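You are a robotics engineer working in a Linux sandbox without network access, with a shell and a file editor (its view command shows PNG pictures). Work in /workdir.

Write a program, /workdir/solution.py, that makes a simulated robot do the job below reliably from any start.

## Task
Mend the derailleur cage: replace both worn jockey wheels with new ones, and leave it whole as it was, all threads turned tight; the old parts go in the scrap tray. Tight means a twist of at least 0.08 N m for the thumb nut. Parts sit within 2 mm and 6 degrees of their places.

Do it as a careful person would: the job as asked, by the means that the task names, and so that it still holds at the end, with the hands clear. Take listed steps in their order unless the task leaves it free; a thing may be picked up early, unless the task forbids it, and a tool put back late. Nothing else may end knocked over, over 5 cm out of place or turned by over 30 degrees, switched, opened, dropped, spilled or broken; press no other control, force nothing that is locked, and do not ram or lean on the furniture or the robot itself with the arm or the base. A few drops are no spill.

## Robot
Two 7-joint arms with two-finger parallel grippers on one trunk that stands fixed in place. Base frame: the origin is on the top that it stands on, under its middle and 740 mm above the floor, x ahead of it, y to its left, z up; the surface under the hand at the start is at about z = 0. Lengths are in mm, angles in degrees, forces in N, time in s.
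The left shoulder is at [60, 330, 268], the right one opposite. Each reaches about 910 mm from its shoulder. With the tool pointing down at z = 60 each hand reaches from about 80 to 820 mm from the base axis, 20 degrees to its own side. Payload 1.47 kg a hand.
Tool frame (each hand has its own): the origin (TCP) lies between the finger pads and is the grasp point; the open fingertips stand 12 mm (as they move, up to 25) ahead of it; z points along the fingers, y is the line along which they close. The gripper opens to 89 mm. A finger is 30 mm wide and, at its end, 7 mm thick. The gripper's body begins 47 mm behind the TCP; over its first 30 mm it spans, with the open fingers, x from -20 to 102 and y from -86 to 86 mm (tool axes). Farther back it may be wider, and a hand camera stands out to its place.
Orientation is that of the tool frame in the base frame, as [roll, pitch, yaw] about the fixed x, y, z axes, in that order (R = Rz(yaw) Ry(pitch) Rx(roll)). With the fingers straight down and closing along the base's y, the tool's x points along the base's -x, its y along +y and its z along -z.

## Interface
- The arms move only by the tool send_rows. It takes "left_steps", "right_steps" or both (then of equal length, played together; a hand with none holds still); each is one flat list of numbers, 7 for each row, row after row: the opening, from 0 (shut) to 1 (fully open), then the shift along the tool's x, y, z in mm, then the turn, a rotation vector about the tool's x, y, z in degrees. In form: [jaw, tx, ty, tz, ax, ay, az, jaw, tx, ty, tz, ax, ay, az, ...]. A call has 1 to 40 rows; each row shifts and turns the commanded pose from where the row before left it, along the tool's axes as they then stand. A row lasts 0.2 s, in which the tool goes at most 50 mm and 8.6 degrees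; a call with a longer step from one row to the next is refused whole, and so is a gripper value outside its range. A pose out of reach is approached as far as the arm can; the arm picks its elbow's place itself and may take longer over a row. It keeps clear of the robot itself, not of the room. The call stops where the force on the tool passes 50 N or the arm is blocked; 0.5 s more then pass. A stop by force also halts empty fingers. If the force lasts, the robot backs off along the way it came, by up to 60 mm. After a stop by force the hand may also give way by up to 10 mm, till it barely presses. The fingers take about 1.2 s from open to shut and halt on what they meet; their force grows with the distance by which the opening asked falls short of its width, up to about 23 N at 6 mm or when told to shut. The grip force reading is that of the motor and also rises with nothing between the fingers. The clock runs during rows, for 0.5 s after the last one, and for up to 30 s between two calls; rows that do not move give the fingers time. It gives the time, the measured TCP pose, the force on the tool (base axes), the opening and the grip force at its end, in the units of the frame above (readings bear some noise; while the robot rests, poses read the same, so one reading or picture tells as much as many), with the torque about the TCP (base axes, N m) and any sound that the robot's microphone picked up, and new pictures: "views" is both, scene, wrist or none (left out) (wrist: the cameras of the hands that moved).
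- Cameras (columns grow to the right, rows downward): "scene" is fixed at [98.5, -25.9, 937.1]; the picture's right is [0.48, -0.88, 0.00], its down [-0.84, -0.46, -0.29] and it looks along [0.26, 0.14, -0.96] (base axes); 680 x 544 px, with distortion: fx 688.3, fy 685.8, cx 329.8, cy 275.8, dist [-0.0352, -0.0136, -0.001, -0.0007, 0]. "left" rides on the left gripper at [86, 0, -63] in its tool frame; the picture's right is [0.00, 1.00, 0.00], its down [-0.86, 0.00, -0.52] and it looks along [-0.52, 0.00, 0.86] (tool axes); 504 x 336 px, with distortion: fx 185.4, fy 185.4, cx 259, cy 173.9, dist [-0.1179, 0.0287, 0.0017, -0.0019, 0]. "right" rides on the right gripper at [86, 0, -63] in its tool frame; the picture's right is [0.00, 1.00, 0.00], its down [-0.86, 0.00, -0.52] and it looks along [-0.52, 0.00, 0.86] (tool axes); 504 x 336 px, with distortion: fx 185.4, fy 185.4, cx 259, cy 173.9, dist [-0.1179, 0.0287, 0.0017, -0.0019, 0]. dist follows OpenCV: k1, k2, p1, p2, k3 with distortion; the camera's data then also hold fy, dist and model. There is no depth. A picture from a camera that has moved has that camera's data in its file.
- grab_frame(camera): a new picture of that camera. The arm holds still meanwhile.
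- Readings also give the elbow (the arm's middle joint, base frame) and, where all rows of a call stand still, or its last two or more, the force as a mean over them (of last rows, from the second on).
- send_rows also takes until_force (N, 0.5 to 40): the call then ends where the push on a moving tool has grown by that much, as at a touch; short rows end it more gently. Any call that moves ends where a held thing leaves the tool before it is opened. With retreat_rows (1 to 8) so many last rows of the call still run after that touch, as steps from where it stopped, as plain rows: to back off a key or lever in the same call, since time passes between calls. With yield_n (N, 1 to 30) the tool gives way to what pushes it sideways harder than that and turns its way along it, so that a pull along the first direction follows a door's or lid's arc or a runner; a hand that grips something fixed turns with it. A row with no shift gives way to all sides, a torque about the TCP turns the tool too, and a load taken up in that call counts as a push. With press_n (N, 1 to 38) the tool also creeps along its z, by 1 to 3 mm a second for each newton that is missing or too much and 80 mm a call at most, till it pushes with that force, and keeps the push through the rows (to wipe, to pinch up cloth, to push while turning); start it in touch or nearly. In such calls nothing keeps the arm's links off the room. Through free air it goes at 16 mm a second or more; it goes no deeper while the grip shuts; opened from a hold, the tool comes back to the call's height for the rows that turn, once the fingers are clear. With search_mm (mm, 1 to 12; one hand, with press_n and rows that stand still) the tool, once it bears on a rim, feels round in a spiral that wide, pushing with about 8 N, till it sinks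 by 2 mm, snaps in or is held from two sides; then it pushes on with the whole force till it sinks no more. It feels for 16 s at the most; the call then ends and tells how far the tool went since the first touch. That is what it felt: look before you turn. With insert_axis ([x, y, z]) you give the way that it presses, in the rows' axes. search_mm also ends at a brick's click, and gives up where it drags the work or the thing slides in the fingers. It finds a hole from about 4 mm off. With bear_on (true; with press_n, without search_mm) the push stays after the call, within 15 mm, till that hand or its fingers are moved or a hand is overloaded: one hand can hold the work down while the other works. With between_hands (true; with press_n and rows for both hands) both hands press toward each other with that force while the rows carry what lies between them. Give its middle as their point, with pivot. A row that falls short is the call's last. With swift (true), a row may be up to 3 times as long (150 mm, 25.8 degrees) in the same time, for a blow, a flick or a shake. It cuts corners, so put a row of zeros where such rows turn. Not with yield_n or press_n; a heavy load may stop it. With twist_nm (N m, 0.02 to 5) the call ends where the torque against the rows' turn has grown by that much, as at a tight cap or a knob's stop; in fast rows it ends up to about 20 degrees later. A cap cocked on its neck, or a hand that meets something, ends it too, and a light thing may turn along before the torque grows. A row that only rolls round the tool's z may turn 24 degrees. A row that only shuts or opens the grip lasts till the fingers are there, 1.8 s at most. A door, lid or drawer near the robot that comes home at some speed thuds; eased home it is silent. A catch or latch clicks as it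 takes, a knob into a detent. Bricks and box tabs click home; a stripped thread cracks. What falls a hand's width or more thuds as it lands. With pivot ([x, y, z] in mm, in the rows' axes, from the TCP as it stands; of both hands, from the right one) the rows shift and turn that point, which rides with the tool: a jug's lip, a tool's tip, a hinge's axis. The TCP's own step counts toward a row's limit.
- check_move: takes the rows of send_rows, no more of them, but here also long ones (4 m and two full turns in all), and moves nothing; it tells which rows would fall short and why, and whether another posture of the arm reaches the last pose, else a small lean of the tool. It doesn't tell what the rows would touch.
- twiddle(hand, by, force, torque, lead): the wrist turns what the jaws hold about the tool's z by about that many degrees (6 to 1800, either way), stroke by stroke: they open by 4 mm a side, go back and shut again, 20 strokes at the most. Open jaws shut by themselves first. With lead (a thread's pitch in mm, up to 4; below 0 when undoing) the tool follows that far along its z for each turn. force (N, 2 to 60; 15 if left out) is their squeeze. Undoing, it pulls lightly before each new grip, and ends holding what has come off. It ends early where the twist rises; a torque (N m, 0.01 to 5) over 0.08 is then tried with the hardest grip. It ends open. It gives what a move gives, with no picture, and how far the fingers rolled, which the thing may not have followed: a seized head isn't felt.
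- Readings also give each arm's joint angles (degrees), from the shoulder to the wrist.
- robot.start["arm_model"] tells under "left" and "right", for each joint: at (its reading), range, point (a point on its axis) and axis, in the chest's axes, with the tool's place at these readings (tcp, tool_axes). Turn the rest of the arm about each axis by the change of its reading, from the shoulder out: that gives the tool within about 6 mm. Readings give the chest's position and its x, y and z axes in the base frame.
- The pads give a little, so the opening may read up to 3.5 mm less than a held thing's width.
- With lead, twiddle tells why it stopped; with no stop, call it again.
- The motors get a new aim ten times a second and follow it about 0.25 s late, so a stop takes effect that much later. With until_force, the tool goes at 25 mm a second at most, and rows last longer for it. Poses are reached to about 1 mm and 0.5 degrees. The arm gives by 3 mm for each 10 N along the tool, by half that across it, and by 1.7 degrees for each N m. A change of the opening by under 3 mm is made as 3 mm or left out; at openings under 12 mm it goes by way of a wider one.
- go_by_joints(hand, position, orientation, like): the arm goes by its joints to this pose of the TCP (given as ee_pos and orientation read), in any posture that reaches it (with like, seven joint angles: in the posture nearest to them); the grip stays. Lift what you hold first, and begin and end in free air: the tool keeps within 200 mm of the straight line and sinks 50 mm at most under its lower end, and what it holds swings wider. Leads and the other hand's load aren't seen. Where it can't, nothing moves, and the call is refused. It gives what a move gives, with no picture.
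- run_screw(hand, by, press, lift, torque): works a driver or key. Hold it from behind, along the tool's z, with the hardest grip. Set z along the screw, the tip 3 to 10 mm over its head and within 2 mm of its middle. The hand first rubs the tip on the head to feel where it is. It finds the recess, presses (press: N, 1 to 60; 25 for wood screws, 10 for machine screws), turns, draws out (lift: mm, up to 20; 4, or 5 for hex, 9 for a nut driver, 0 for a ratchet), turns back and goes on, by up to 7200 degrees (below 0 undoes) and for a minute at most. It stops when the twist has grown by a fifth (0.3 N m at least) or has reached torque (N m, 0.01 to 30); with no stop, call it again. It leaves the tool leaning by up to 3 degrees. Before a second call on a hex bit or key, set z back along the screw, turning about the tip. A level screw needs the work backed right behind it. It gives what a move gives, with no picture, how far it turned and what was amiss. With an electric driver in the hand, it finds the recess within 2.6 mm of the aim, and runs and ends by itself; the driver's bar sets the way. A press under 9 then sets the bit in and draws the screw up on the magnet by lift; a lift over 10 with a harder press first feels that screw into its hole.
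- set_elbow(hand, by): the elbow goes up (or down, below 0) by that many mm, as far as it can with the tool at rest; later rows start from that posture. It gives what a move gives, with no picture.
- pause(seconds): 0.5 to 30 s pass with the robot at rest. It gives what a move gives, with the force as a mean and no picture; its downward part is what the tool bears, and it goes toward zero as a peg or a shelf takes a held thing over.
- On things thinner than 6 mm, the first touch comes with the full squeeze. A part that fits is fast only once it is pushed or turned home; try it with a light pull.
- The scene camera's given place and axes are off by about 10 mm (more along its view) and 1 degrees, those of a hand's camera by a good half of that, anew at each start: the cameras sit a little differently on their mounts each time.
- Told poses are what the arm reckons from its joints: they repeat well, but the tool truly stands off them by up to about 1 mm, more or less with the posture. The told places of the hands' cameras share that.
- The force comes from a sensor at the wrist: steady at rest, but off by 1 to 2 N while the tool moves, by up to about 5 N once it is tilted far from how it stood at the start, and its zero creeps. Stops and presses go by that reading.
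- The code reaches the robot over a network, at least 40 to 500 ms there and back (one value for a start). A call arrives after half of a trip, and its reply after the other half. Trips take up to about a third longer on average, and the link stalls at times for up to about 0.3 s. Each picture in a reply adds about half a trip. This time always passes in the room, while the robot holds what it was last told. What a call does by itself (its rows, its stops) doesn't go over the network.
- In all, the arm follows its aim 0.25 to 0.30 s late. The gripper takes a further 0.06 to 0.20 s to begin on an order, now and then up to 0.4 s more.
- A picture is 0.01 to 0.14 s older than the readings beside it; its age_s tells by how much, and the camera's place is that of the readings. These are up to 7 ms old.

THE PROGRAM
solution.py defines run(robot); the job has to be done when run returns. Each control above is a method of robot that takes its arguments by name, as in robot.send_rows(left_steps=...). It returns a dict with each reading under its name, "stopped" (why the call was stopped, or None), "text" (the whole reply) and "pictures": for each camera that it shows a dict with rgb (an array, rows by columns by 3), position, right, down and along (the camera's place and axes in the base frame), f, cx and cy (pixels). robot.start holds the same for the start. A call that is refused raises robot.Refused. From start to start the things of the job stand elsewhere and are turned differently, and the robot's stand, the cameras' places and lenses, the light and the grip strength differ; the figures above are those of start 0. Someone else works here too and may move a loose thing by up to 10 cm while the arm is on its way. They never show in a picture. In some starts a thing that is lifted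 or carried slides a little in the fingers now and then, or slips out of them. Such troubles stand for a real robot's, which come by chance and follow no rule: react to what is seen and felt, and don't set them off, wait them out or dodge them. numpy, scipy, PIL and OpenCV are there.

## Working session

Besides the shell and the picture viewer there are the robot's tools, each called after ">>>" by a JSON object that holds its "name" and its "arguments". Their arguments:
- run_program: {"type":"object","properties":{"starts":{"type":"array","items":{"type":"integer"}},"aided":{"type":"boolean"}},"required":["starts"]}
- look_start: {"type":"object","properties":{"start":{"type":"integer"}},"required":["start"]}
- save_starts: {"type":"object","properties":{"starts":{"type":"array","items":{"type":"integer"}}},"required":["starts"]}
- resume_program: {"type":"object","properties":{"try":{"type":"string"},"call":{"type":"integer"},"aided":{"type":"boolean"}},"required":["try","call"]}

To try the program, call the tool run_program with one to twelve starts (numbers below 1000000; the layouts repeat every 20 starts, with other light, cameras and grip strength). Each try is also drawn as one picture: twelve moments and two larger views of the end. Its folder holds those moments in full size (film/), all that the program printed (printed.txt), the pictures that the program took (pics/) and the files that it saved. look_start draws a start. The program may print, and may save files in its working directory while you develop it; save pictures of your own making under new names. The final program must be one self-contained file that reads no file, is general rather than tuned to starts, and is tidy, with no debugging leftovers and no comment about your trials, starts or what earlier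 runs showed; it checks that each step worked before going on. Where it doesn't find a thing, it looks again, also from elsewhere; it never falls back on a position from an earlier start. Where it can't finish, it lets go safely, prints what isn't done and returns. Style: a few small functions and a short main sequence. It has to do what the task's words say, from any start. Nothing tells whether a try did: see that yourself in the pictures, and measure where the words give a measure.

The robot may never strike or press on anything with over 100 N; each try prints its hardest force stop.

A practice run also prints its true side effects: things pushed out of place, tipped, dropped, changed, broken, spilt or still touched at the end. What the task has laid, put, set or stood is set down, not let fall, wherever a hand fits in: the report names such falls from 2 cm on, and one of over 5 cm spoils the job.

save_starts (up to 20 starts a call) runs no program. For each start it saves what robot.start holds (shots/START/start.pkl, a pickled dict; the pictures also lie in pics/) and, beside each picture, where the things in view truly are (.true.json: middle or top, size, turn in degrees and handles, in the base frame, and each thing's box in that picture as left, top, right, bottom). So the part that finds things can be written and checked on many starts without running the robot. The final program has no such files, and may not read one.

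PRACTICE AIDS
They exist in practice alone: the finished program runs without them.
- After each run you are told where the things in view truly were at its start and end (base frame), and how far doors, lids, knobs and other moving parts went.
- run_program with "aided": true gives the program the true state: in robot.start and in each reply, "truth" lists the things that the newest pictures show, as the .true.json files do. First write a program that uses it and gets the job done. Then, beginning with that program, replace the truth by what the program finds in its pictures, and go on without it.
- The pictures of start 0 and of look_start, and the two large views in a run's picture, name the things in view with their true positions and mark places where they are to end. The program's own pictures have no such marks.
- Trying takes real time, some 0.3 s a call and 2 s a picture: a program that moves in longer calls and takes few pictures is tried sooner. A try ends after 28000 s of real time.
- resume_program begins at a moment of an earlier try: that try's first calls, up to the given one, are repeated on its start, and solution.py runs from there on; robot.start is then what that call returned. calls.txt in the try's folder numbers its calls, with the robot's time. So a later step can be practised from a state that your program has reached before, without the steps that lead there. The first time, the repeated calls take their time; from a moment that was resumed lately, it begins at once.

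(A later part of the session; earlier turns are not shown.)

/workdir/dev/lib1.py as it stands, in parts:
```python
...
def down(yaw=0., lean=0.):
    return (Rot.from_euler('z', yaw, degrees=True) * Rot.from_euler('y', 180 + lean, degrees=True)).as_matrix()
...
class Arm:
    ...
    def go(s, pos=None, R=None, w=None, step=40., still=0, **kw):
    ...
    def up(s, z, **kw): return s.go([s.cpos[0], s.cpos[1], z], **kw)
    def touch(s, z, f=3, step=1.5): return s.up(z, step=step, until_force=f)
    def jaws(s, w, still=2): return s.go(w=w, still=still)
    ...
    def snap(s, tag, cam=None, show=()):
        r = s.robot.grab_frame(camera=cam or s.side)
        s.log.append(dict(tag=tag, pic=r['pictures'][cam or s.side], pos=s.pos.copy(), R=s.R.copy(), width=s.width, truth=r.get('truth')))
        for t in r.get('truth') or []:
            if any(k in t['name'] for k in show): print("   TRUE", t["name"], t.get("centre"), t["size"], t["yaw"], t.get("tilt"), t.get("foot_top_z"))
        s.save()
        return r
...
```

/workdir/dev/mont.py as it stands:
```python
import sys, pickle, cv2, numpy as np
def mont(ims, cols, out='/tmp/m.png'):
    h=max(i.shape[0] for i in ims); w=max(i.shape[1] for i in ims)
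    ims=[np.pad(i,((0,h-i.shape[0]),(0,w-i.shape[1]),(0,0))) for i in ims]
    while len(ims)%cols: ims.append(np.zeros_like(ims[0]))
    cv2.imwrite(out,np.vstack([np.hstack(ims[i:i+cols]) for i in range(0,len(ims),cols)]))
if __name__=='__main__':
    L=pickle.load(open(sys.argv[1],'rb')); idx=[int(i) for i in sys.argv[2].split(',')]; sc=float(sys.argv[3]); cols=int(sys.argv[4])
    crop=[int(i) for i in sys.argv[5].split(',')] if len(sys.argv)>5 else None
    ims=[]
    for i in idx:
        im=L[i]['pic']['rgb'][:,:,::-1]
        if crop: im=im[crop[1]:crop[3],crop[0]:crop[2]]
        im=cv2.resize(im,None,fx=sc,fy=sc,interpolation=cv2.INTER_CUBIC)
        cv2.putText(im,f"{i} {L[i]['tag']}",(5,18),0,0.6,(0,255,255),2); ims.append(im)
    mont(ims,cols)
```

>>> {"name": "resume_program", "arguments": {"try": "004_start0", "call": 15, "aided": true}}

```text
start 0: the program ran to its end; ended at 445 s after 41 calls; force stops 0; side effects: none; picture: runs/005_start0/film.png
truly, at the start (base frame, mm): new jockey wheel middle [238.0, 155.0, 15.0], turned -90.0 degrees; new jockey wheel middle [238.0, 70.0, 15.0], turned -90.0 degrees; cage plate middle [330.0, 110.0, 52.0], turned -90.0 degrees; thumb nut middle [330.0, 145.0, 59.0], turned -90.0 degrees; thumb nut middle [330.0, 75.0, 59.0], turned -90.0 degrees; worn jockey wheel middle [330.0, 145.0, 44.0], turned -90.0 degrees; worn jockey wheel middle [330.0, 75.0, 44.0], turned -90.0 degrees; scrap tray top [295.0, -118.0, 3.0], turned -90.0 degrees; leaflet middle [621.0, 37.0, 133.0], turned -93.0 degrees; scrap tray middle [295.0, -118.0, 11.0], turned -90.0 degrees; lamp lens middle [405.0, -275.0, 15.0], turned -90.0 degrees; side lens middle [310.0, -235.0, 15.0], turned -90.0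 degrees; sixteen-tooth cog middle [168.0, 510.0, 21.0], turned -90.0 degrees; side lens middle [310.0, -285.0, 15.0], turned -90.0 degrees
truly, at the end (base frame, mm): bearing shield middle [330.0, 145.0, 49.0], turned -90.0 degrees; new jockey wheel middle [238.0, 155.0, 15.0], turned -90.0 degrees; bearing shield middle [330.0, 75.0, 49.0], turned -90.0 degrees; new jockey wheel middle [238.0, 70.0, 15.0], turned -90.0 degrees; cage plate middle [429.0, 21.0, 14.0], turned -90.0 degrees; thumb nut middle [359.0, 5.0, 9.0], turned -109.0 degrees; thumb nut middle [320.0, 5.0, 9.0], turned -108.0 degrees; worn jockey wheel middle [330.0, 145.0, 44.0], turned -90.0 degrees; worn jockey wheel middle [330.0, 75.0, 44.0], turned -90.0 degrees; scrap tray top [295.0, -118.0, 3.0], turned -90.0 degrees; scrap tray middle [295.0, -118.0, 11.0], turned -90.0 degrees; sixteen-tooth cog middle [168.0, 510.0, 21.0], turned -90.0 degrees; leaflet middle [621.0, 37.0, 133.0], turned -93.0 degrees; seventeen-tooth cog middle [235.0, 612.0, 21.0], turned -90.0 degrees; leaflet middle [399.0, 700.0, 133.0], turned -90.0 degrees; side lens middle [310.0, -235.0, 15.0], turned -90.0 degrees
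hanged by as mu']
   TRUE cage plate [429.0, 21.0, 14.0] [100.0, 30.0, 3.0] -90.0 0 [12.0, 15.0]
go [429.99  20.1   36.7 ] -> [430.1  20.4  36.6] ang [ 0.   -0.05 -0.15] F [0.38 0.21 0.36] M [-0.03  0.07  0.01] w 34.0 0.1 t 433.1 []
go [429.99  20.1  125.  ] -> [429.4  19.1 124.2] ang [ 0.   -0.04 -0.2 ] F [ 0.1  0.1 -0.1] M [-0.03  0.03  0.01] w 34.0 0.0 t 434.4 []
   TRUE cage plate [429.0, 21.0, 14.0] [100.0, 30.0, 3.0] -90.0 0 [12.0, 15.0]
go [380. 110. 110.] -> [379.6 109.9 110.7] ang [-0.16 -0.16  0.24] F [0.4 0.3 0.2] M [-0.04  0.07  0.  ] w 88.7 0.1 t 437.7 []
go [380. 110.  85.] -> [380.6 109.5  85.1] ang [-0.13 -0.16 -0.07] F [0.2 0.4 0.4] M [-0.05  0.    0.03] w 88.7 0.1 t 439.3 []
   TRUE bearing shield [330.0, 145.0, 49.0] [22.0, 22.0, 4.0] -90.0 0 [47.0, 51.0]
   TRUE new jockey wheel [238.0, 155.0, 15.0] [48.0, 49.0, 6.0] -90.0 0 [12.0, 18.0]
   TRUE bearing shield [330.0, 75.0, 49.0] [22.0, 22.0, 4.0] -90.0 0 [47.0, 51.0]
   TRUE new jockey wheel [238.0, 70.0, 15.0] [48.0, 49.0, 6.0] -90.0 0 [12.0, 18.0]
   TRUE cage plate [429.0, 21.0, 14.0] [100.0, 30.0, 3.0] -90.0 0 [12.0, 15.0]
   TRUE thumb nut [359.0, 5.0, 9.0] [18.0, 18.0, 10.0] -109.0 0 [4.0, 14.0]
   TRUE thumb nut [320.0, 5.0, 9.0] [18.0, 18.0, 10.0] -108.0 0 [4.0, 14.0]
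   TRUE worn jockey wheel [330.0, 145.0, 44.0] [48.0, 49.0, 6.0] -90.0 0 [41.0, 47.0]
   TRUE worn jockey wheel [330.0, 75.0, 44.0] [48.0, 49.0, 6.0] -90.0 0 [41.0, 47.0]
   TRUE scrap tray None [80.0, 130.0] -90.0 None None
   TRUE leaflet [621.0, 37.0, 133.0] [420.0, 193.0, 265.0] -93.0 0 [0.0, 265.0]
   TRUE scrap tray [295.0, -118.0, 11.0] [90.0, 140.0, 22.0] -90.0 0 [0.0, 22.0]
   TRUE sixteen-tooth cog [168.0, 510.0, 21.0] [69.0, 69.0, 2.0] -90.0 0 [20.0, 22.0]
   TRUE seventeen-tooth cog [235.0, 612.0, 21.0] [73.0, 73.0, 2.0] -90.0 0 [20.0, 22.0]
   TRUE side lens [310.0, -235.0, 15.0] [6.0, 39.0, 22.0] -90.0 0 [4.0, 26.0]
   TRUE leaflet [399.0, 700.0, 133.0] [420.0, 193.0, 265.0] -90.0 0 [0.0, 265.0]
go [330. 110.  90.] -> [329.9 109.2  90. ] ang [ 0.08 -0.24 -0.  ] F [-0.2 -0.1  0. ] M [ 0.03 -0.01  0.02] w 88.7 0.0 t 441.0 []
go [275. 110.  90.] -> [275.7 109.7  90.3] ang [ 0.14 -0.11  0.08] F [0.  0.3 0.4] M [-0.05  0.01  0.  ] w 88.7 0.1 t 442.2 []
go [275. 110.  50.] -> [275.  110.1  50.1] ang [ 0.03 -0.17  0.06] F [0.4 0.2 0. ] M [-0.02  0.06  0.02] w 88.7 0.0 t 443.3 []
go [275.   110.02 130.  ] -> [274.7 110.  131.1] ang [0.11 0.1  0.05] F [ 0.2 -0.2  0.4] M [0.04 0.02 0.  ] w 88.7 0.1 t 444.6 []
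```

```bash
cd /workdir; D=runs/005_start0; grep -n "twiddle\|plate\| 75.5" $D/printed.txt | cut -c1-200 | head -12; python3 - <<'EOF'
import pickle, cv2, numpy as np, sys
sys.path.insert(0,'dev')
from mont import mont
L=pickle.load(open('runs/005_start0/log.pkl','rb'))
print([(i,l['tag']) for i,l in enumerate(L)])
def crop(i,x0,y0,x1,y1,s,g=1.0):
    im=L[i]['pic']['rgb'][y0:y1,x0:x1,::-1]
    im=(255*(im/255.)**g).astype(np.uint8)
    return cv2.resize(im,None,fx=s,fy=s,interpolation=cv2.INTER_CUBIC)
mont([crop(0,185,170,335,290,3.6,.7),crop(6,160,120,360,300,2.4,.7),crop(7,160,120,360,300,2.4,.7),crop(9,160,110,380,290,2.4,.7),crop(10,170,150,370,290,2.7,.6),crop(11,160,220,360,336,2.7,.6)],3)
EOF
```

```text
3:twiddle -> [331.  145.2  85. ] ang [0. 0. 0.] F [ 0.24 -0.13  0.31] M [0.02 0.05 0.  ] w 27.9 0.0 t 283.1 ['fingers rolled: -841.0', 'strokes: 7']
4:twiddle -> [330.8 145.2  86.8] ang [0. 0. 0.] F [ 0.6  -0.08  0.09] M [0.01 0.1  0.  ] w 27.9 0.1 t 357.5 ['fingers rolled: -900.0', 'strokes: 6']
5:twiddle -> [330.9 145.1  92.9] ang [0. 0. 0.] F [0.5 0.1 0. ] M [-0.01  0.08  0.  ] w 17.7 23.5 t 402.3 ['fingers rolled: -540.0', 'strokes: 4', 'stopped: it has come off its thread and is still hel
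21:go [330.12 110.06  75.5 ] -> [330.3 110.1  75.3] ang [ 0.11 -0.    0.22] F [0.2 0.2 0.2] M [-0.02  0.04  0.  ] w 34.4 0.1 t 420.9 []
24:   TRUE cage plate [330.0, 110.0, 67.0] [100.0, 30.0, 3.0] -90.0 0 [66.0, 69.0]
29:   TRUE cage plate [429.0, 21.0, 14.0] [100.0, 30.0, 3.0] -90.0 0 [12.0, 15.0]
32:   TRUE cage plate [429.0, 21.0, 14.0] [100.0, 30.0, 3.0] -90.0 0 [12.0, 15.0]
39:   TRUE cage plate [429.0, 21.0, 14.0] [100.0, 30.0, 3.0] -90.0 0 [12.0, 15.0]
[(0, 'nut held'), (1, 'nut down'), (2, 'nut left'), (3, 'no nuts'), (4, 'plate'), (5, 'plate grip'), (6, 'plate lifted'), (7, 'plate down'), (8, 'plate left'), (9, 'no plate'), (10, 'no plate'), (11, 'side')]
```

View /tmp/m.png

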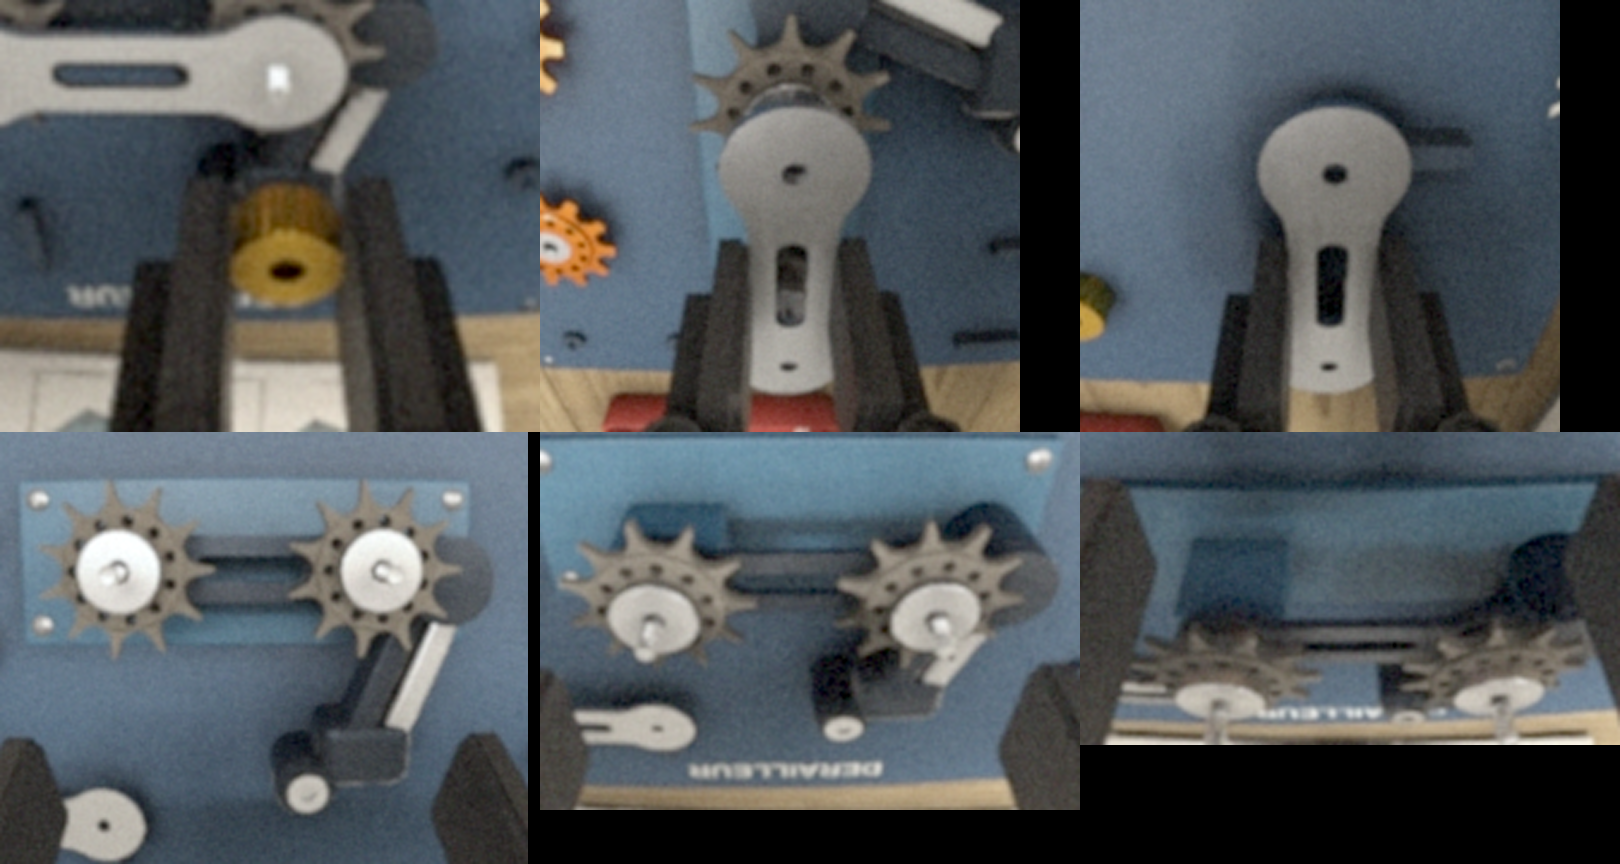

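```bash
cd /workdir; cp runs/005_start0/calls.txt /tmp/c.txt; tail -2 /tmp/c.txt; cat dev/lib1.py > solution.py; cat >> solution.py <<'EOF'

def run(robot):
    a = Arm(robot, 'right')
    c = np.array([330., 110., 0])
    for k, dy in enumerate([-35, 35]):
        p = c + [0, dy, 0]
        a.go(p + [0,0,120], down(0), w=30)
        a.up(80); a.touch(68); a.jaws(0); a.up(90, step=3); a.snap('shield held', show=['shield']); a.up(110)
        q = c + [-100 + 50 * k, 105, 0]
        a.go(q + [0,0,110]); a.up(40); a.touch(20); a.jaws(30); a.up(110); a.snap('shield left', show=['shield'])
    a.go(c + [50, 0, 85], down(0, 25), w=89); a.snap('no shields')
    for k, dy in enumerate([-35, 35]):
        p = c + [0, dy, 0]
        a.go(p + [0,0,120], down(-81.8), w=58)
        a.up(75); a.touch(63.5); a.jaws(0); a.snap('worn grip', show=['worn']); a.up(90, step=3); a.snap('worn held', show=['worn', 'shield']); a.up(110)
        q = np.array([295 - 30 + 60 * k, -118, 0])
        a.go(q + [0,0,110], down(0)); a.up(55); a.touch(20); a.jaws(54); a.up(110); a.snap('worn left', show=['worn'])
    a.go(c + [50, 0, 110], down(0), w=89)
    a.go(c + [50, 0, 85], down(0, 25), w=89); a.snap('no wheels', show=['shield'])
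    a.go(c + [0, 0, 80], down(0)); a.snap('no wheels')
    a.up(110); a.go(c + [-45, 0, 110]); a.go(c + [-45, 0, 62]); a.snap('side')
    a.up(110)
    a.go([238, 70, 110], down(0), w=58); a.up(34); a.snap('new open'); a.jaws(0); a.snap('new grip', show=['new']); a.up(60, step=3); a.snap('new held', show=['new']); a.up(110)
    a.go([330, 75, 110]); a.snap('new over', show=['new'])
EOF
```

```text
55 443.4 s grab_frame
56 444.6 s send_rows
```

>>> {"name": "resume_program", "arguments": {"try": "005_start0", "call": 56, "aided": true}}

```text
start 0: the program ran to its end; ended at 547 s after 76 calls; force stops 0; side effects: jockey is still touched; picture: runs/006_start0/film.png
truly, at the start (base frame, mm): new jockey wheel middle [238.0, 155.0, 15.0], turned -90.0 degrees; new jockey wheel middle [238.0, 70.0, 15.0], turned -90.0 degrees; cage plate middle [330.0, 110.0, 52.0], turned -90.0 degrees; thumb nut middle [330.0, 145.0, 59.0], turned -90.0 degrees; thumb nut middle [330.0, 75.0, 59.0], turned -90.0 degrees; worn jockey wheel middle [330.0, 145.0, 44.0], turned -90.0 degrees; worn jockey wheel middle [330.0, 75.0, 44.0], turned -90.0 degrees; scrap tray top [295.0, -118.0, 3.0], turned -90.0 degrees; leaflet middle [621.0, 37.0, 133.0], turned -93.0 degrees; scrap tray middle [295.0, -118.0, 11.0], turned -90.0 degrees; lamp lens middle [405.0, -275.0, 15.0], turned -90.0 degrees; side lens middle [310.0, -235.0, 15.0], turned -90.0 degrees; sixteen-tooth cog middle [168.0, 510.0, 21.0], turned -90.0 degrees; side lens middle [310.0, -285.0, 15.0], turned -90.0 degrees
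truly, at the end (base frame, mm): bearing shield middle [330.0, 145.0, 39.0], turned -91.0 degrees; bearing shield middle [280.0, 214.0, 6.0], turned -90.0 degrees; new jockey wheel middle [238.0, 155.0, 15.0], turned -90.0 degrees; bearing shield middle [330.0, 75.0, 39.0], turned -90.0 degrees; bearing shield middle [230.0, 215.0, 6.0], turned -90.0 degrees; new jockey wheel middle [331.0, 75.0, 91.0], turned -90.0 degrees; cage plate middle [429.0, 21.0, 14.0], turned -90.0 degrees; thumb nut middle [359.0, 5.0, 9.0], turned -109.0 degrees; thumb nut middle [320.0, 5.0, 9.0], turned -108.0 degrees; worn jockey wheel middle [325.0, -117.0, 7.0], turned -7.0 degrees; worn jockey wheel middle [264.0, -118.0, 7.0], turned -9.0 degrees; scrap tray top [295.0, -118.0, 3.0], turned -90.0 degrees; scrap tray middle [295.0, -118.0, 11.0], turned -90.0 degrees; leaflet middle [621.0, 37.0, 133.0], turned -93.0 degrees; side lens middle [310.0, -235.0, 15.0], turned -90.0 degrees; sixteen-tooth cog middle [168.0, 510.0, 21.0], turned -90.0 degrees
[-0.   -0.08  0.08] F [-0.2  0.2  0. ] M [-0.03 -0.03  0.  ] w 88.3 0.0 t 528.9 []
go [380. 110.  85.] -> [380.7 109.7  84.9] ang [ 0.13 -0.16  0.07] F [-0.2  0.1 -0.1] M [-0.01 -0.02  0.02] w 88.3 0.1 t 530.5 []
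   TRUE bearing shield [330.0, 145.0, 39.0] [22.0, 22.0, 4.0] -91.0 0 [37.0, 41.0]
   TRUE bearing shield [280.0, 214.0, 6.0] [22.0, 22.0, 4.0] -90.0 0 [4.0, 8.0]
   TRUE bearing shield [330.0, 75.0, 39.0] [22.0, 22.0, 4.0] -90.0 0 [37.0, 41.0]
   TRUE bearing shield [230.0, 215.0, 6.0] [22.0, 22.0, 4.0] -90.0 0 [4.0, 8.0]
go [330. 110.  80.] -> [330.1 109.4  80.5] ang [ 0.08 -0.08 -0.16] F [0.3 0.1 0.3] M [-0.01  0.04  0.  ] w 88.3 0.0 t 532.2 []
go [330.02 109.88 110.  ] -> [329.5 109.7 110.2] ang [ 0.14 -0.06 -0.05] F [ 0.  -0.2  0. ] M [0.02 0.02 0.  ] w 88.3 0.1 t 533.3 []
go [285. 110. 110.] -> [285.2 110.  110. ] ang [ 0.12 -0.05 -0.04] F [ 0.   0.  -0.1] M [0.01 0.01 0.  ] w 88.3 0.2 t 534.4 []
go [285. 110.  62.] -> [285.  110.2  61.7] ang [ 0.01 -0.12 -0.03] F [0.1 0.2 0.2] M [-0.02  0.    0.01] w 88.3 0.0 t 535.4 []
go [285.   110.04 110.  ] -> [285.6 110.  110.3] ang [ 0.09 -0.02 -0.02] F [-0.1 -0.1 -0.1] M [ 0.01 -0.01  0.02] w 88.3 0.0 t 536.7 []
go [238.  70. 110.] -> [237.5  70.5 110. ] ang [-0.16  0.08 -0.08] F [ 0.  -0.2  0.1] M [0.02 0.   0.01] w 57.6 0.0 t 538.6 []
go [237.9  70.1  34. ] -> [237.6  70.2  34.6] ang [-0.21 -0.02 -0.06] F [-0.4  0.3  0.1] M [-0.04 -0.05  0.  ] w 57.6 0.0 t 539.7 []
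go [237.84  70.12  34.12] -> [237.7  70.3  34.8] ang [-0.11  0.08 -0.06] F [-0.27 -0.37  1.48] M [-0.01  0.   -0.01] w 48.5 22.1 t 541.5 []
   TRUE new jockey wheel [238.0, 155.0, 15.0] [48.0, 49.0, 6.0] -90.0 0 [12.0, 18.0]
   TRUE new jockey wheel [238.0, 70.0, 15.0] [48.0, 49.0, 6.0] -90.0 0 [12.0, 18.0]
go [237.84  70.12  60.  ] -> [238.   70.5  60.5] ang [-0.09  0.07 -0.05] F [-0.2  0.  -0.1] M [ 0.   -0.03  0.  ] w 48.5 22.5 t 544.2 []
   TRUE new jockey wheel [238.0, 155.0, 15.0] [48.0, 49.0, 6.0] -90.0 0 [12.0, 18.0]
   TRUE new jockey wheel [239.0, 70.0, 41.0] [48.0, 49.0, 6.0] -90.0 0 [38.0, 44.0]
go [237.87  70.2  110.  ] -> [237.6  70.6 109.7] ang [-0.07  0.05 -0.04] F [ 0.  -0.3 -0.3] M [ 0.05  0.   -0.01] w 48.5 22.3 t 545.5 []
go [330.  75. 110.] -> [329.9  75.9 110.5] ang [-0.14  0.04 -0.03] F [-0.2 -0.2  0. ] M [ 0.03 -0.03  0.01] w 48.5 22.5 t 546.7 []
   TRUE new jockey wheel [238.0, 155.0, 15.0] [48.0, 49.0, 6.0] -90.0 0 [12.0, 18.0]
   TRUE new jockey wheel [331.0, 75.0, 91.0] [48.0, 49.0, 6.0] -90.0 0 [88.0, 94.0]
```

```bash
cd /workdir; D=runs/006_start0; grep -v "TRUE\|120. *\]\|110. *\] ->" $D/printed.txt | sed 's/ang \[[^]]*\]//; s/M \[[^]]*\]//' | cut -c1-130 | head -32; tail -1 $D/calls.txt; python3 - <<'EOF'
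import pickle, cv2, numpy as np, sys
sys.path.insert(0,'dev')
from mont import mont
L=pickle.load(open('runs/006_start0/log.pkl','rb'))
print([(i,l['tag']) for i,l in enumerate(L)])
def crop(i,x0,y0,x1,y1,s,g=1.0):
    im=L[i]['pic']['rgb'][y0:y1,x0:x1,::-1]
    im=(255*(im/255.)**g).astype(np.uint8)
    return cv2.resize(im,None,fx=s,fy=s,interpolation=cv2.INTER_CUBIC)
mont([crop(0,185,160,335,280,3.6,.7),crop(4,160,110,380,290,2.4,.7),crop(6,185,160,335,280,3.6,.7),crop(12,170,170,370,310,2.7,.6),crop(13,170,196,370,336,2.7,.6),crop(16,185,160,335,280,3.6,.7)],3)
EOF
```

```text
go [330.02  75.02  80.  ] -> [329.5  74.5  79.3]  F [0.1 0.  0.1]  w 29.6 0.0 t 447.1 []
go [329.92  74.92  68.  ] -> [330.1  75.4  72.4]  F [ 0.1 -0.3  1.1]  w 29.6 0.0 t 449.2 ['stopped in row 8 (right hand): the forc
go [329.92  74.92  72.4 ] -> [330.2  75.1  72.8]  F [-0.11  0.38  0.93]  w 21.7 23.1 t 451.3 []
go [329.92  74.92  90.  ] -> [330.   75.1  89.9]  F [0.4 0.  0. ]  w 21.7 22.7 t 453.2 []
go [230.06 214.98  40.  ] -> [229.9 215.4  40. ]  F [0.3 0.3 0.4]  w 21.7 22.9 t 457.1 []
go [230.03 215.06  20.  ] -> [230.  214.9  35.8]  F [0.5 0.  0.8]  w 21.7 22.6 t 458.7 ['stopped in row 5 (right hand): the force 
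go [230.03 215.06  35.8 ] -> [230.  214.6  35.6]  F [ 0.44 -1.45  0.21]  w 29.6 0.0 t 460.4 []
go [329.94 145.02  80.  ] -> [330.2 144.9  79.8]  F [0.2 0.1 0.2]  w 29.6 0.0 t 464.3 []
go [329.99 145.    68.  ] -> [330.5 145.   72.2]  F [ 0.5 -0.1  1. ]  w 29.6 0.1 t 466.4 ['stopped in row 8 (right hand): the forc
go [329.99 145.    72.2 ] -> [330.4 145.2  72.5]  F [0.56 0.1  0.68]  w 21.7 22.4 t 468.1 []
go [329.99 145.    90.  ] -> [330.7 144.8  90.2]  F [0.5 0.2 0.1]  w 21.7 22.6 t 470.0 []
go [280.22 215.04  40.  ] -> [280.  215.7  40.6]  F [0.  0.  0.4]  w 11.2 0.1 t 473.4 []
go [280.18 215.17  20.  ] -> [279.9 215.5  40.2]  F [0.2 0.  0.2]  w 1.5 1.2 t 473.9 ['stopped in row 1 (right hand): the held thi
go [280.18 215.17  40.2 ] -> [279.9 215.4  40.2]  F [0.23 0.03 0.23]  w 30.0 0.1 t 475.7 []
go [380. 110.  85.] -> [379.4 110.7  84.9]  F [-0.1  0.1  0.2]  w 88.7 0.0 t 479.4 []
go [329.88  74.98  75.  ] -> [330.4  74.8  74.8]  F [0.4 0.2 0.1]  w 58.0 0.1 t 484.4 []
go [329.98  74.94  63.5 ] -> [330.4  74.5  63.3]  F [0.2 0.3 0.2]  w 58.0 0.0 t 486.6 []
go [330.07  74.86  63.46] -> [330.7  74.5  64.2]  F [0.2  0.1  0.34]  w 48.5 22.2 t 488.3 []
go [330.07  74.86  90.  ] -> [330.2  74.8  90.3]  F [ 0.1  0.1 -0.2]  w 48.5 22.6 t 491.0 []
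go [ 265.02 -117.92   55.  ] -> [ 265.2 -117.8   55.1]  F [ 0.  -0.2  0.1]  w 48.5 22.4 t 496.0 []
go [ 265.06 -117.9    20.  ] -> [ 265.2 -117.6   27.9]  F [-0.4 -0.1  0.7]  w 48.5 21.5 t 500.6 ['stopped in row 20 (right hand): 
go [ 265.06 -117.9    27.9 ] -> [ 265.2 -117.6   27.9]  F [-0.1   0.02  0.3 ]  w 53.6 0.0 t 502.1 []
go [329.96 144.94  75.  ] -> [329.6 145.5  75.2]  F [0.2 0.3 0.3]  w 57.6 0.0 t 507.5 []
go [329.89 145.05  63.5 ] -> [329.7 145.3  63.5]  F [0.1 0.1 0.2]  w 57.6 0.1 t 509.8 []
go [329.85 145.1   63.5 ] -> [330.3 145.4  64.1]  F [1.28 1.   0.2 ]  w 48.5 22.2 t 511.7 []
go [329.85 145.1   90.  ] -> [329.5 145.6  90.5]  F [-0.2  0.  -0.1]  w 48.5 22.4 t 514.3 []
go [ 324.96 -117.96   55.  ] -> [ 324.8 -118.    54.8]  F [0.2 0.  0.2]  w 48.5 22.0 t 519.4 []
go [ 324.93 -117.97   20.  ] -> [ 325.  -117.5   27.6]  F [0.  0.  0.6]  w 48.5 22.1 t 524.0 ['stopped in row 20 (right hand): the
go [ 324.93 -117.97   27.6 ] -> [ 324.9 -117.5   27.5]  F [ 0.01 -0.1   0.27]  w 53.6 0.0 t 525.4 []
go [380. 110.  85.] -> [380.7 109.7  84.9]  F [-0.2  0.1 -0.1]  w 88.3 0.1 t 530.5 []
go [330. 110.  80.] -> [330.1 109.4  80.5]  F [0.3 0.1 0.3]  w 88.3 0.0 t 532.2 []
go [285. 110.  62.] -> [285.  110.2  61.7]  F [0.1 0.2 0.2]  w 88.3 0.0 t 535.4 []
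132 546.9 s grab_frame
[(0, 'shield held'), (1, 'shield left'), (2, 'shield held'), (3, 'shield left'), (4, 'no shields'), (5, 'worn grip'), (6, 'worn held'), (7, 'worn left'), (8, 'worn grip'), (9, 'worn held'), (10, 'worn left'), (11, 'no wheels'), (12, 'no wheels'), (13, 'side'), (14, 'new open'), (15, 'new grip'), (16, 'new held'), (17, 'new over')]
```

View /tmp/m.png

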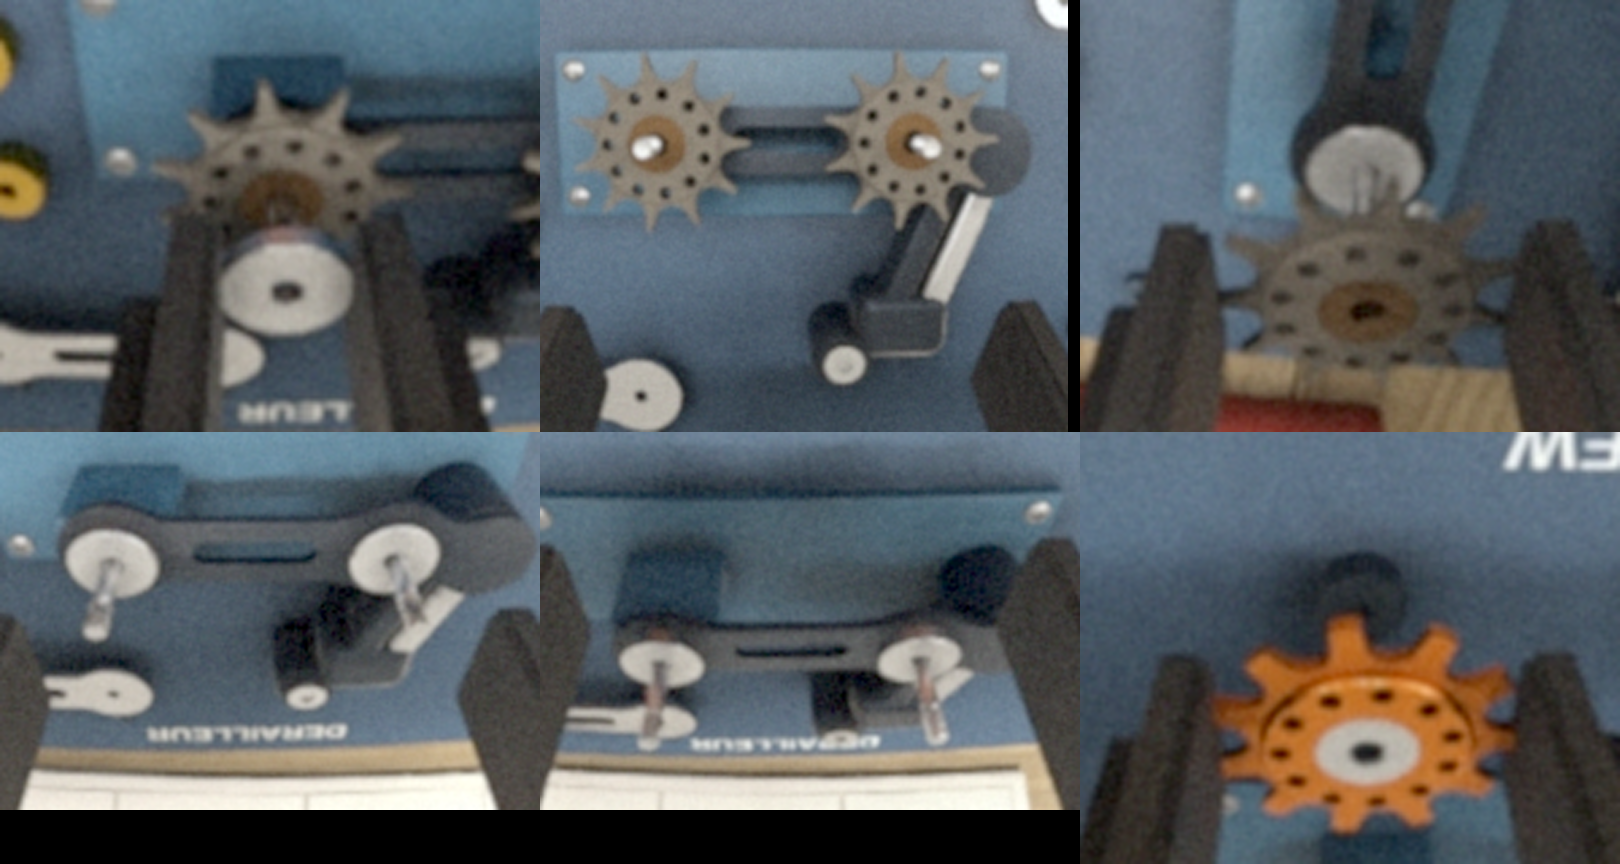

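```bash
cd /workdir; cat dev/lib1.py > solution.py; cat >> solution.py <<'EOF'

def run(robot):
    a = Arm(robot, 'right')
    show = a.show; a.show = lambda *k: None
    for d in [(0,0),(0,0),(0,.7),(0,1.4),(0,2),(0,2.6),(0,-.7),(0,-1.4),(0,-2),(0,-2.6),(.7,0),(1.4,0),(2,0),(-.7,0),(-1.4,0),(-2,0),(-2.6,0),(-3.2,0)]:
        a.go([330 + d[0], 75 + d[1], 88], down(0)); p0 = a.pos.copy()
        r = a.touch(74, f=3, step=1)
        print(d, 'from', p0, 'to', a.pos, a.force, a.moment, a.width, bool(r['stopped']))
        a.up(90, step=4)
    a.snap('x', show=['new'])
    a.show = show
    for d in [(0,2.5),(2,0),(-2,-2)]:
        a.go([330 + d[0], 75 + d[1], 88], down(0))
        r = a.touch(74, f=2, step=1)
        r = a.go(still=2, press_n=5, search_mm=4); print(r['text'].split('\n')[-3:])
        a.snap('x', show=['new'])
        a.up(90, step=4)
EOF
```

```text
(no output)
```

>>> {"name": "resume_program", "arguments": {"try": "006_start0", "call": 131, "aided": true}}

```text
start 0: the program ran to its end; ended at 683 s after 70 calls; force stops 0; side effects: none; picture: runs/007_start0/film.png
truly, at the start (base frame, mm): new jockey wheel middle [238.0, 155.0, 15.0], turned -90.0 degrees; new jockey wheel middle [238.0, 70.0, 15.0], turned -90.0 degrees; cage plate middle [330.0, 110.0, 52.0], turned -90.0 degrees; thumb nut middle [330.0, 145.0, 59.0], turned -90.0 degrees; thumb nut middle [330.0, 75.0, 59.0], turned -90.0 degrees; worn jockey wheel middle [330.0, 145.0, 44.0], turned -90.0 degrees; worn jockey wheel middle [330.0, 75.0, 44.0], turned -90.0 degrees; scrap tray top [295.0, -118.0, 3.0], turned -90.0 degrees; leaflet middle [621.0, 37.0, 133.0], turned -93.0 degrees; scrap tray middle [295.0, -118.0, 11.0], turned -90.0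 degrees; lamp lens middle [405.0, -275.0, 15.0], turned -90.0 degrees; side lens middle [310.0, -235.0, 15.0], turned -90.0 degrees; sixteen-tooth cog middle [168.0, 510.0, 21.0], turned -90.0 degrees; side lens middle [310.0, -285.0, 15.0], turned -90.0 degrees
truly, at the end (base frame, mm): bearing shield middle [330.0, 145.0, 39.0], turned -91.0 degrees; bearing shield middle [280.0, 215.0, 6.0], turned -91.0 degrees; new jockey wheel middle [238.0, 155.0, 15.0], turned -90.0 degrees; bearing shield middle [230.0, 215.0, 6.0], turned -90.0 degrees; new jockey wheel middle [330.0, 75.0, 44.0], turned -90.0 degrees; cage plate middle [429.0, 21.0, 14.0], turned -90.0 degrees; thumb nut middle [359.0, 5.0, 9.0], turned -109.0 degrees; thumb nut middle [320.0, 5.0, 9.0], turned -108.0 degrees; worn jockey wheel middle [325.0, -118.0, 7.0], turned -8.0 degrees; worn jockey wheel middle [265.0, -119.0, 7.0], turned -9.0 degrees; scrap tray top [295.0, -118.0, 3.0], turned -90.0 degrees; scrap tray middle [295.0, -118.0, 11.0], turned -90.0 degrees; leaflet middle [621.0, 37.0, 133.0], turned -93.0 degrees; side lens middle [310.0, -235.0, 15.0], turned -90.0 degrees; sixteen-tooth cog middle [168.0, 510.0, 21.0], turned -90.0 degrees; seventeen-tooth cog middle [235.0, 612.0, 21.0], turned -90.0 degrees
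e right tool went since the first touch: [-4.3, 1.8, 0.0]', 'chest position: [-0.2, 0.2, 267.9]', 'chest axes: [[1.0, 0.0, 0.0001], [0.0, 1.0, 0.0], [-0.0001, 0.0, 1.0]]']
   TRUE new jockey wheel [238.0, 155.0, 15.0] [48.0, 49.0, 6.0] -90.0 0 [12.0, 18.0]
   TRUE new jockey wheel [330.0, 75.0, 44.0] [48.0, 49.0, 6.0] -90.0 0 [41.0, 47.0]
go [325.8  79.5  90. ] -> [325.7  79.6  88.3] ang [-0.14 -0.03 -0.1 ] F [-0.2 -0.3 -0.1] M [ 0.05 -0.03  0.  ] w 0.0 17.1 t 641.2 []
go [332.  75.  88.] -> [332.   75.6  87.1] ang [-0.16 -0.08 -0.08] F [-0.1 -0.1  0. ] M [ 0.01 -0.01  0.  ] w 0.0 16.2 t 642.1 []
go [332.    75.12  74.  ] -> [331.9  75.6  85.9] ang [-0.16 -0.08 -0.08] F [-0.2 -0.1  0.6] M [-0.01 -0.02  0.01] w 0.0 17.0 t 643.4 ['stopped in row 3 (right hand): the force on the tool changed by as muc']
go [332.    75.12  85.9 ] -> [331.2  71.9  85.9] ang [-0.16  0.12 -0.18] F [ 1.14 -0.49  5.38] M [ 0.01 -0.04 -0.01] w 0.0 16.7 t 660.7 ['the right tool went since the first touch: [-1.3, -4.2, 0.0]']
['the right tool went since the first touch: [-1.3, -4.2, 0.0]', 'chest position: [-0.2, 0.2, 267.9]', 'chest axes: [[1.0, 0.0, 0.0001], [0.0, 1.0, 0.0], [-0.0001, 0.0, 1.0]]']
   TRUE new jockey wheel [238.0, 155.0, 15.0] [48.0, 49.0, 6.0] -90.0 0 [12.0, 18.0]
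   TRUE new jockey wheel [330.0, 75.0, 44.0] [48.0, 49.0, 6.0] -90.0 0 [41.0, 47.0]
go [331.2  71.9  90. ] -> [330.3  72.1  87.8] ang [-0.13 -0.06 -0.06] F [0.2 0.1 0.3] M [-0.01  0.02  0.  ] w 0.0 17.1 t 661.9 []
go [328.  73.  88.] -> [327.   73.6  86.8] ang [-0.16 -0.08 -0.08] F [-0.3  0.   0.3] M [ 0.   -0.04  0.  ] w 0.0 17.2 t 662.8 []
go [327.8   73.12  74.  ] -> [327.4  74.   85.8] ang [-0.16 -0.08 -0.08] F [-0.1 -0.1  0.3] M [ 0.01 -0.01 -0.01] w 0.0 17.3 t 664.2 ['stopped in row 4 (right hand): the force on the tool changed by as muc']
go [327.8   73.12  85.8 ] -> [327.5  71.7  85.9] ang [ 0.14  0.32 -0.18] F [ 1.22 -0.09  5.12] M [ 0.01 -0.1  -0.01] w 0.0 17.4 t 681.5 ['the right tool went since the first touch: [-0.3, -2.3, 0.0]']
['the right tool went since the first touch: [-0.3, -2.3, 0.0]', 'chest position: [-0.2, 0.2, 267.9]', 'chest axes: [[1.0, 0.0, 0.0], [0.0, 1.0, 0.0], [0.0, 0.0, 1.0]]']
   TRUE new jockey wheel [238.0, 155.0, 15.0] [48.0, 49.0, 6.0] -90.0 0 [12.0, 18.0]
   TRUE new jockey wheel [330.0, 75.0, 44.0] [48.0, 49.0, 6.0] -90.0 0 [41.0, 47.0]
go [327.5  71.7  90. ] -> [325.1  71.7  88.1] ang [ 0.11  0.26 -0.06] F [-0.3 -0.1  0.5] M [ 0.02 -0.04  0.  ] w 0.0 16.8 t 682.7 []
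```

```bash
cd /workdir; D=$(ls -d runs/* | tail -1); head -24 $D/printed.txt | cut -c1-200
```

```text
(0, 0) from [329.9  75.1  88.5] to [329.8  74.7  75.5] [ 0.4  0.3 -0.2] [0.03 0.03 0.  ] 48.5 False
(0, 0) from [329.6  74.9  88.3] to [329.9  75.1  74.8] [-0.1 -0.3  0. ] [ 0.05 -0.01  0.  ] 48.5 False
(0, 0.7) from [329.5  76.4  89. ] to [329.6  75.7  81.7] [ 0.  -0.5  0.4] [ 0.04 -0.03  0.  ] 48.5 True
(0, 1.4) from [329.9  77.1  88.3] to [329.9  77.4  85.9] [-0.1 -0.6  0.5] [0.03 0.   0.  ] 0.0 True
(0, 2) from [329.9  77.1  88. ] to [329.9  77.4  85.8] [-0.3 -0.2  0.8] [-0.03 -0.02  0.01] 0.0 True
(0, 2.6) from [329.4  78.3  87.9] to [329.5  78.4  85.9] [-0.3 -0.7  1. ] [ 0.01 -0.03  0.  ] 0.0 True
(0, -0.7) from [329.4  74.5  87.9] to [329.8  74.6  86. ] [-0.2 -0.2  0.1] [ 0.03 -0.03  0.01] 0.0 True
(0, -1.4) from [330.   73.5  87.5] to [330.3  73.8  85.8] [-0.4 -0.1  0.4] [ 0.02 -0.06  0.  ] 0.0 True
(0, -2) from [329.8  73.3  87.7] to [330.3  73.7  85.9] [-0.4 -0.7  1.8] [-0.01 -0.03  0.  ] 0.0 True
(0, -2.6) from [329.7  71.9  87.5] to [330.   72.1  85.7] [-0.3 -0.2  0.3] [ 0.01 -0.04  0.  ] 0.0 True
(0.7, 0) from [330.6  74.6  87.8] to [330.4  74.1  85.8] [0.  0.  0.3] [0. 0. 0.] 0.0 True
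(1.4, 0) from [331.2  74.7  87.9] to [331.1  74.9  86. ] [-0.2 -0.4  0.7] [ 0.   -0.01  0.  ] 0.0 True
(2, 0) from [332.8  74.4  88.1] to [332.6  74.2  85.8] [-0.2 -0.2  0.8] [-0.03 -0.02  0.01] 0.0 True
(-0.7, 0) from [329.7  75.2  88. ] to [329.7  75.2  85.7] [0. 0. 0.] [ 0.   -0.01  0.01] 0.0 True
(-1.4, 0) from [328.3  74.   87.9] to [328.9  74.5  85.8] [-0.2  0.1  0.3] [ 0.   -0.05  0.  ] 0.0 True
(-2, 0) from [328.   75.3  87.8] to [328.1  75.6  85.6] [-0.1  0.1  0.3] [-0.03 -0.01  0.01] 0.0 True
(-2.6, 0) from [327.3  74.8  87.9] to [327.4  75.1  85.8] [ 0.  -0.2  0.1] [ 0.02 -0.01  0.01] 0.0 True
(-3.2, 0) from [326.9  74.4  87.7] to [327.2  75.   85.8] [-0.1  0.   0.4] [ 0.02 -0.03  0.01] 0.0 True
   TRUE new jockey wheel [238.0, 155.0, 15.0] [48.0, 49.0, 6.0] -90.0 0 [12.0, 18.0]
   TRUE new jockey wheel [330.0, 75.0, 44.0] [48.0, 49.0, 6.0] -90.0 0 [41.0, 47.0]
go [330.   77.5  88. ] -> [330.3  77.7  88. ] ang [-0.08 -0.24  0.08] F [-0.1 -0.2  0. ] M [ 0.03 -0.02  0.  ] w 0.0 16.5 t 621.2 []
go [330.06  77.54  74.  ] -> [330.1  77.9  85.9] ang [-0.08 -0.14  0.08] F [-0.1 -0.1  0.6] M [0.01 0.   0.  ] w 0.0 16.9 t 622.7 ['stopped in row 5 (right hand): the force on the tool changed by as m
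go [330.06  77.54  85.9 ] -> [325.8  79.5  85.7] ang [-0.48  0.16 -0.12] F [-0.4  -2.69  5.05] M [-0.05 -0.05 -0.02] w 0.0 16.6 t 640.0 ['the right tool went since the first touch: [-4.3, 1.8, 0.0]']
['the right tool went since the first touch: [-4.3, 1.8, 0.0]', 'chest position: [-0.2, 0.2, 267.9]', 'chest axes: [[1.0, 0.0, 0.0001], [0.0, 1.0, 0.0], [-0.0001, 0.0, 1.0]]']
```

```bash
cd /workdir; cat dev/lib1.py > solution.py; cat >> solution.py <<'EOF'

def run(robot):
    a = Arm(robot, 'right')
    show = a.show; a.show = lambda *k: None
    def regrip():
        print('LOST', a.r['stopped'], a.pos, a.width, a.r['clock'])
        a.up(100); a.jaws(58); a.go([330, 75, 100], down(0)); a.up(63.3); a.jaws(0); a.up(90, step=3); print('regrip', a.pos, a.width)
    for d in [(0,0),(0,0),(0,.7),(0,1.4),(0,2),(0,-.7),(0,-1.4),(0,-2),(.7,0),(1.4,0),(2,0),(-.7,0),(-1.4,0),(-2,0),(0,.7),(0,-.7),(.7,0),(-.7,0)]:
        a.go([330 + d[0], 75 + d[1], 88], down(0)); p0 = a.pos.copy()
        if a.width < 45: regrip(); continue
        r = a.touch(74, f=3, step=1)
        print(d, 'from', p0, 'to', a.pos, a.force, a.moment, a.width, bool(r['stopped']))
        if a.width < 45: regrip(); continue
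        a.up(90, step=4)
        if a.width < 45: regrip(); continue
    a.snap('x', show=['new'])
    a.show = show
    for d in [(0,2.5),(2,0),(-2,-2)]:
        a.go([330 + d[0], 75 + d[1], 88], down(0))
        r = a.touch(74, f=2, step=1)
        r = a.go(still=2, press_n=5, search_mm=4)
        a.snap('x', show=['new'])
        a.up(90, step=4)
        if a.width < 45: regrip(); continue
EOF
```

```text
(no output)
```

>>> {"name": "resume_program", "arguments": {"try": "006_start0", "call": 131, "aided": true}}

```text
start 0: the program ran to its end; ended at 675 s after 70 calls; force stops 0; side effects: jockey is still touched; picture: runs/008_start0/film.png
truly, at the start (base frame, mm): new jockey wheel middle [238.0, 155.0, 15.0], turned -90.0 degrees; new jockey wheel middle [238.0, 70.0, 15.0], turned -90.0 degrees; cage plate middle [330.0, 110.0, 52.0], turned -90.0 degrees; thumb nut middle [330.0, 145.0, 59.0], turned -90.0 degrees; thumb nut middle [330.0, 75.0, 59.0], turned -90.0 degrees; worn jockey wheel middle [330.0, 145.0, 44.0], turned -90.0 degrees; worn jockey wheel middle [330.0, 75.0, 44.0], turned -90.0 degrees; scrap tray top [295.0, -118.0, 3.0], turned -90.0 degrees; leaflet middle [621.0, 37.0, 133.0], turned -93.0 degrees; scrap tray middle [295.0, -118.0, 11.0], turned -90.0 degrees; lamp lens middle [405.0, -275.0, 15.0], turned -90.0 degrees; side lens middle [310.0, -235.0, 15.0], turned -90.0 degrees; sixteen-tooth cog middle [168.0, 510.0, 21.0], turned -90.0 degrees; side lens middle [310.0, -285.0, 15.0], turned -90.0 degrees
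truly, at the end (base frame, mm): bearing shield middle [330.0, 145.0, 39.0], turned -91.0 degrees; bearing shield middle [280.0, 215.0, 6.0], turned -91.0 degrees; new jockey wheel middle [238.0, 155.0, 15.0], turned -90.0 degrees; bearing shield middle [330.0, 75.0, 39.0], turned -90.0 degrees; bearing shield middle [230.0, 215.0, 6.0], turned -90.0 degrees; new jockey wheel middle [329.0, 75.0, 70.0], turned -90.0 degrees; cage plate middle [429.0, 21.0, 14.0], turned -90.0 degrees; thumb nut middle [359.0, 5.0, 9.0], turned -109.0 degrees; thumb nut middle [320.0, 5.0, 9.0], turned -108.0 degrees; worn jockey wheel middle [325.0, -118.0, 7.0], turned -8.0 degrees; worn jockey wheel middle [265.0, -119.0, 7.0], turned -9.0 degrees; scrap tray top [295.0, -118.0, 3.0], turned -90.0 degrees; scrap tray middle [295.0, -118.0, 11.0], turned -90.0 degrees; leaflet middle [621.0, 37.0, 133.0], turned -93.0 degrees; side lens middle [310.0, -235.0, 15.0], turned -90.0 degrees; sixteen-tooth cog middle [168.0, 510.0, 21.0], turned -90.0 degrees
.  ] w 48.5 22.5 t 645.7 ['stopped in row 6 (right hand): the force on the tool changed by as muc']
go [330.12  77.42  84.7 ] -> [330.2  74.8  64.4] ang [-0.04 -0.08 -0.34] F [-0.63 -0.52  2.97] M [0.04 0.   0.  ] w 48.5 22.7 t 651.3 ['the right tool went since the first touch: [-0.5, -2.3, -20.0]', 'stopped in row 3 (right hand): it sank and bears again, or is held fro']
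   TRUE new jockey wheel [238.0, 155.0, 15.0] [48.0, 49.0, 6.0] -90.0 0 [12.0, 18.0]
   TRUE new jockey wheel [330.0, 75.0, 44.0] [48.0, 49.0, 6.0] -90.0 0 [41.0, 47.0]
go [330.2  74.8  90. ] -> [330.   75.   89.9] ang [-0.03  0.02 -0.27] F [-0.2 -0.2 -0.2] M [ 0.03 -0.02  0.  ] w 48.5 22.4 t 653.6 []
go [332.  75.  88.] -> [332.5  74.9  88.8] ang [ 0.08 -0.08 -0.24] F [ 0.  -0.1 -0.1] M [0. 0. 0.] w 48.5 22.1 t 654.4 []
go [332.1   74.98  74.  ] -> [332.7  75.1  84.5] ang [-0.02  0.02 -0.24] F [0.  0.  0.2] M [ 0.01 -0.01  0.  ] w 48.5 23.2 t 656.3 ['stopped in row 6 (right hand): the force on the tool changed by as muc']
go [332.1   74.98  84.5 ] -> [330.3  75.2  64.3] ang [-0.12 -0.08 -0.14] F [-0.22 -0.35  3.21] M [ 0.   -0.04  0.  ] w 48.5 22.7 t 662.7 ['the right tool went since the first touch: [-2.8, -0.5, -20.2]', 'stopped in row 3 (right hand): it sank and bears again, or is held fro']
   TRUE new jockey wheel [238.0, 155.0, 15.0] [48.0, 49.0, 6.0] -90.0 0 [12.0, 18.0]
   TRUE new jockey wheel [330.0, 75.0, 44.0] [48.0, 49.0, 6.0] -90.0 0 [41.0, 47.0]
go [330.3  75.2  90. ] -> [330.2  75.2  90.1] ang [-0.1  -0.06 -0.11] F [-0.2  0.1 -0.2] M [ 0.   -0.03  0.  ] w 48.5 22.9 t 665.0 []
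go [328.  73.  88.] -> [328.2  72.8  87.9] ang [-0.08 -0.08 -0.16] F [-0.3  0.1  0.1] M [-0.01 -0.05  0.  ] w 48.5 23.0 t 665.9 []
go [328.04  72.96  74.  ] -> [328.2  73.5  84.2] ang [-0.08 -0.08 -0.16] F [0.  0.2 0.6] M [-0.02 -0.03  0.  ] w 48.5 23.2 t 667.7 ['stopped in row 6 (right hand): the force on the tool changed by as muc']
go [328.04  72.96  84.2 ] -> [329.5  75.1  64.3] ang [ 0.22  0.42 -0.06] F [0.53 0.05 2.65] M [ 0.01 -0.02  0.01] w 48.5 23.3 t 672.8 ['the right tool went since the first touch: [1.0, 1.5, -19.9]', 'stopped in row 3 (right hand): it sank and bears again, or is held fro']
   TRUE new jockey wheel [238.0, 155.0, 15.0] [48.0, 49.0, 6.0] -90.0 0 [12.0, 18.0]
   TRUE new jockey wheel [330.0, 75.0, 44.0] [48.0, 49.0, 6.0] -90.0 1 [41.0, 48.0]
go [329.5  75.1  90. ] -> [329.   74.8  90.2] ang [ 0.26  0.34 -0.13] F [-0.3 -0.2  0. ] M [ 0.02 -0.05  0.  ] w 48.5 22.7 t 675.1 []
```

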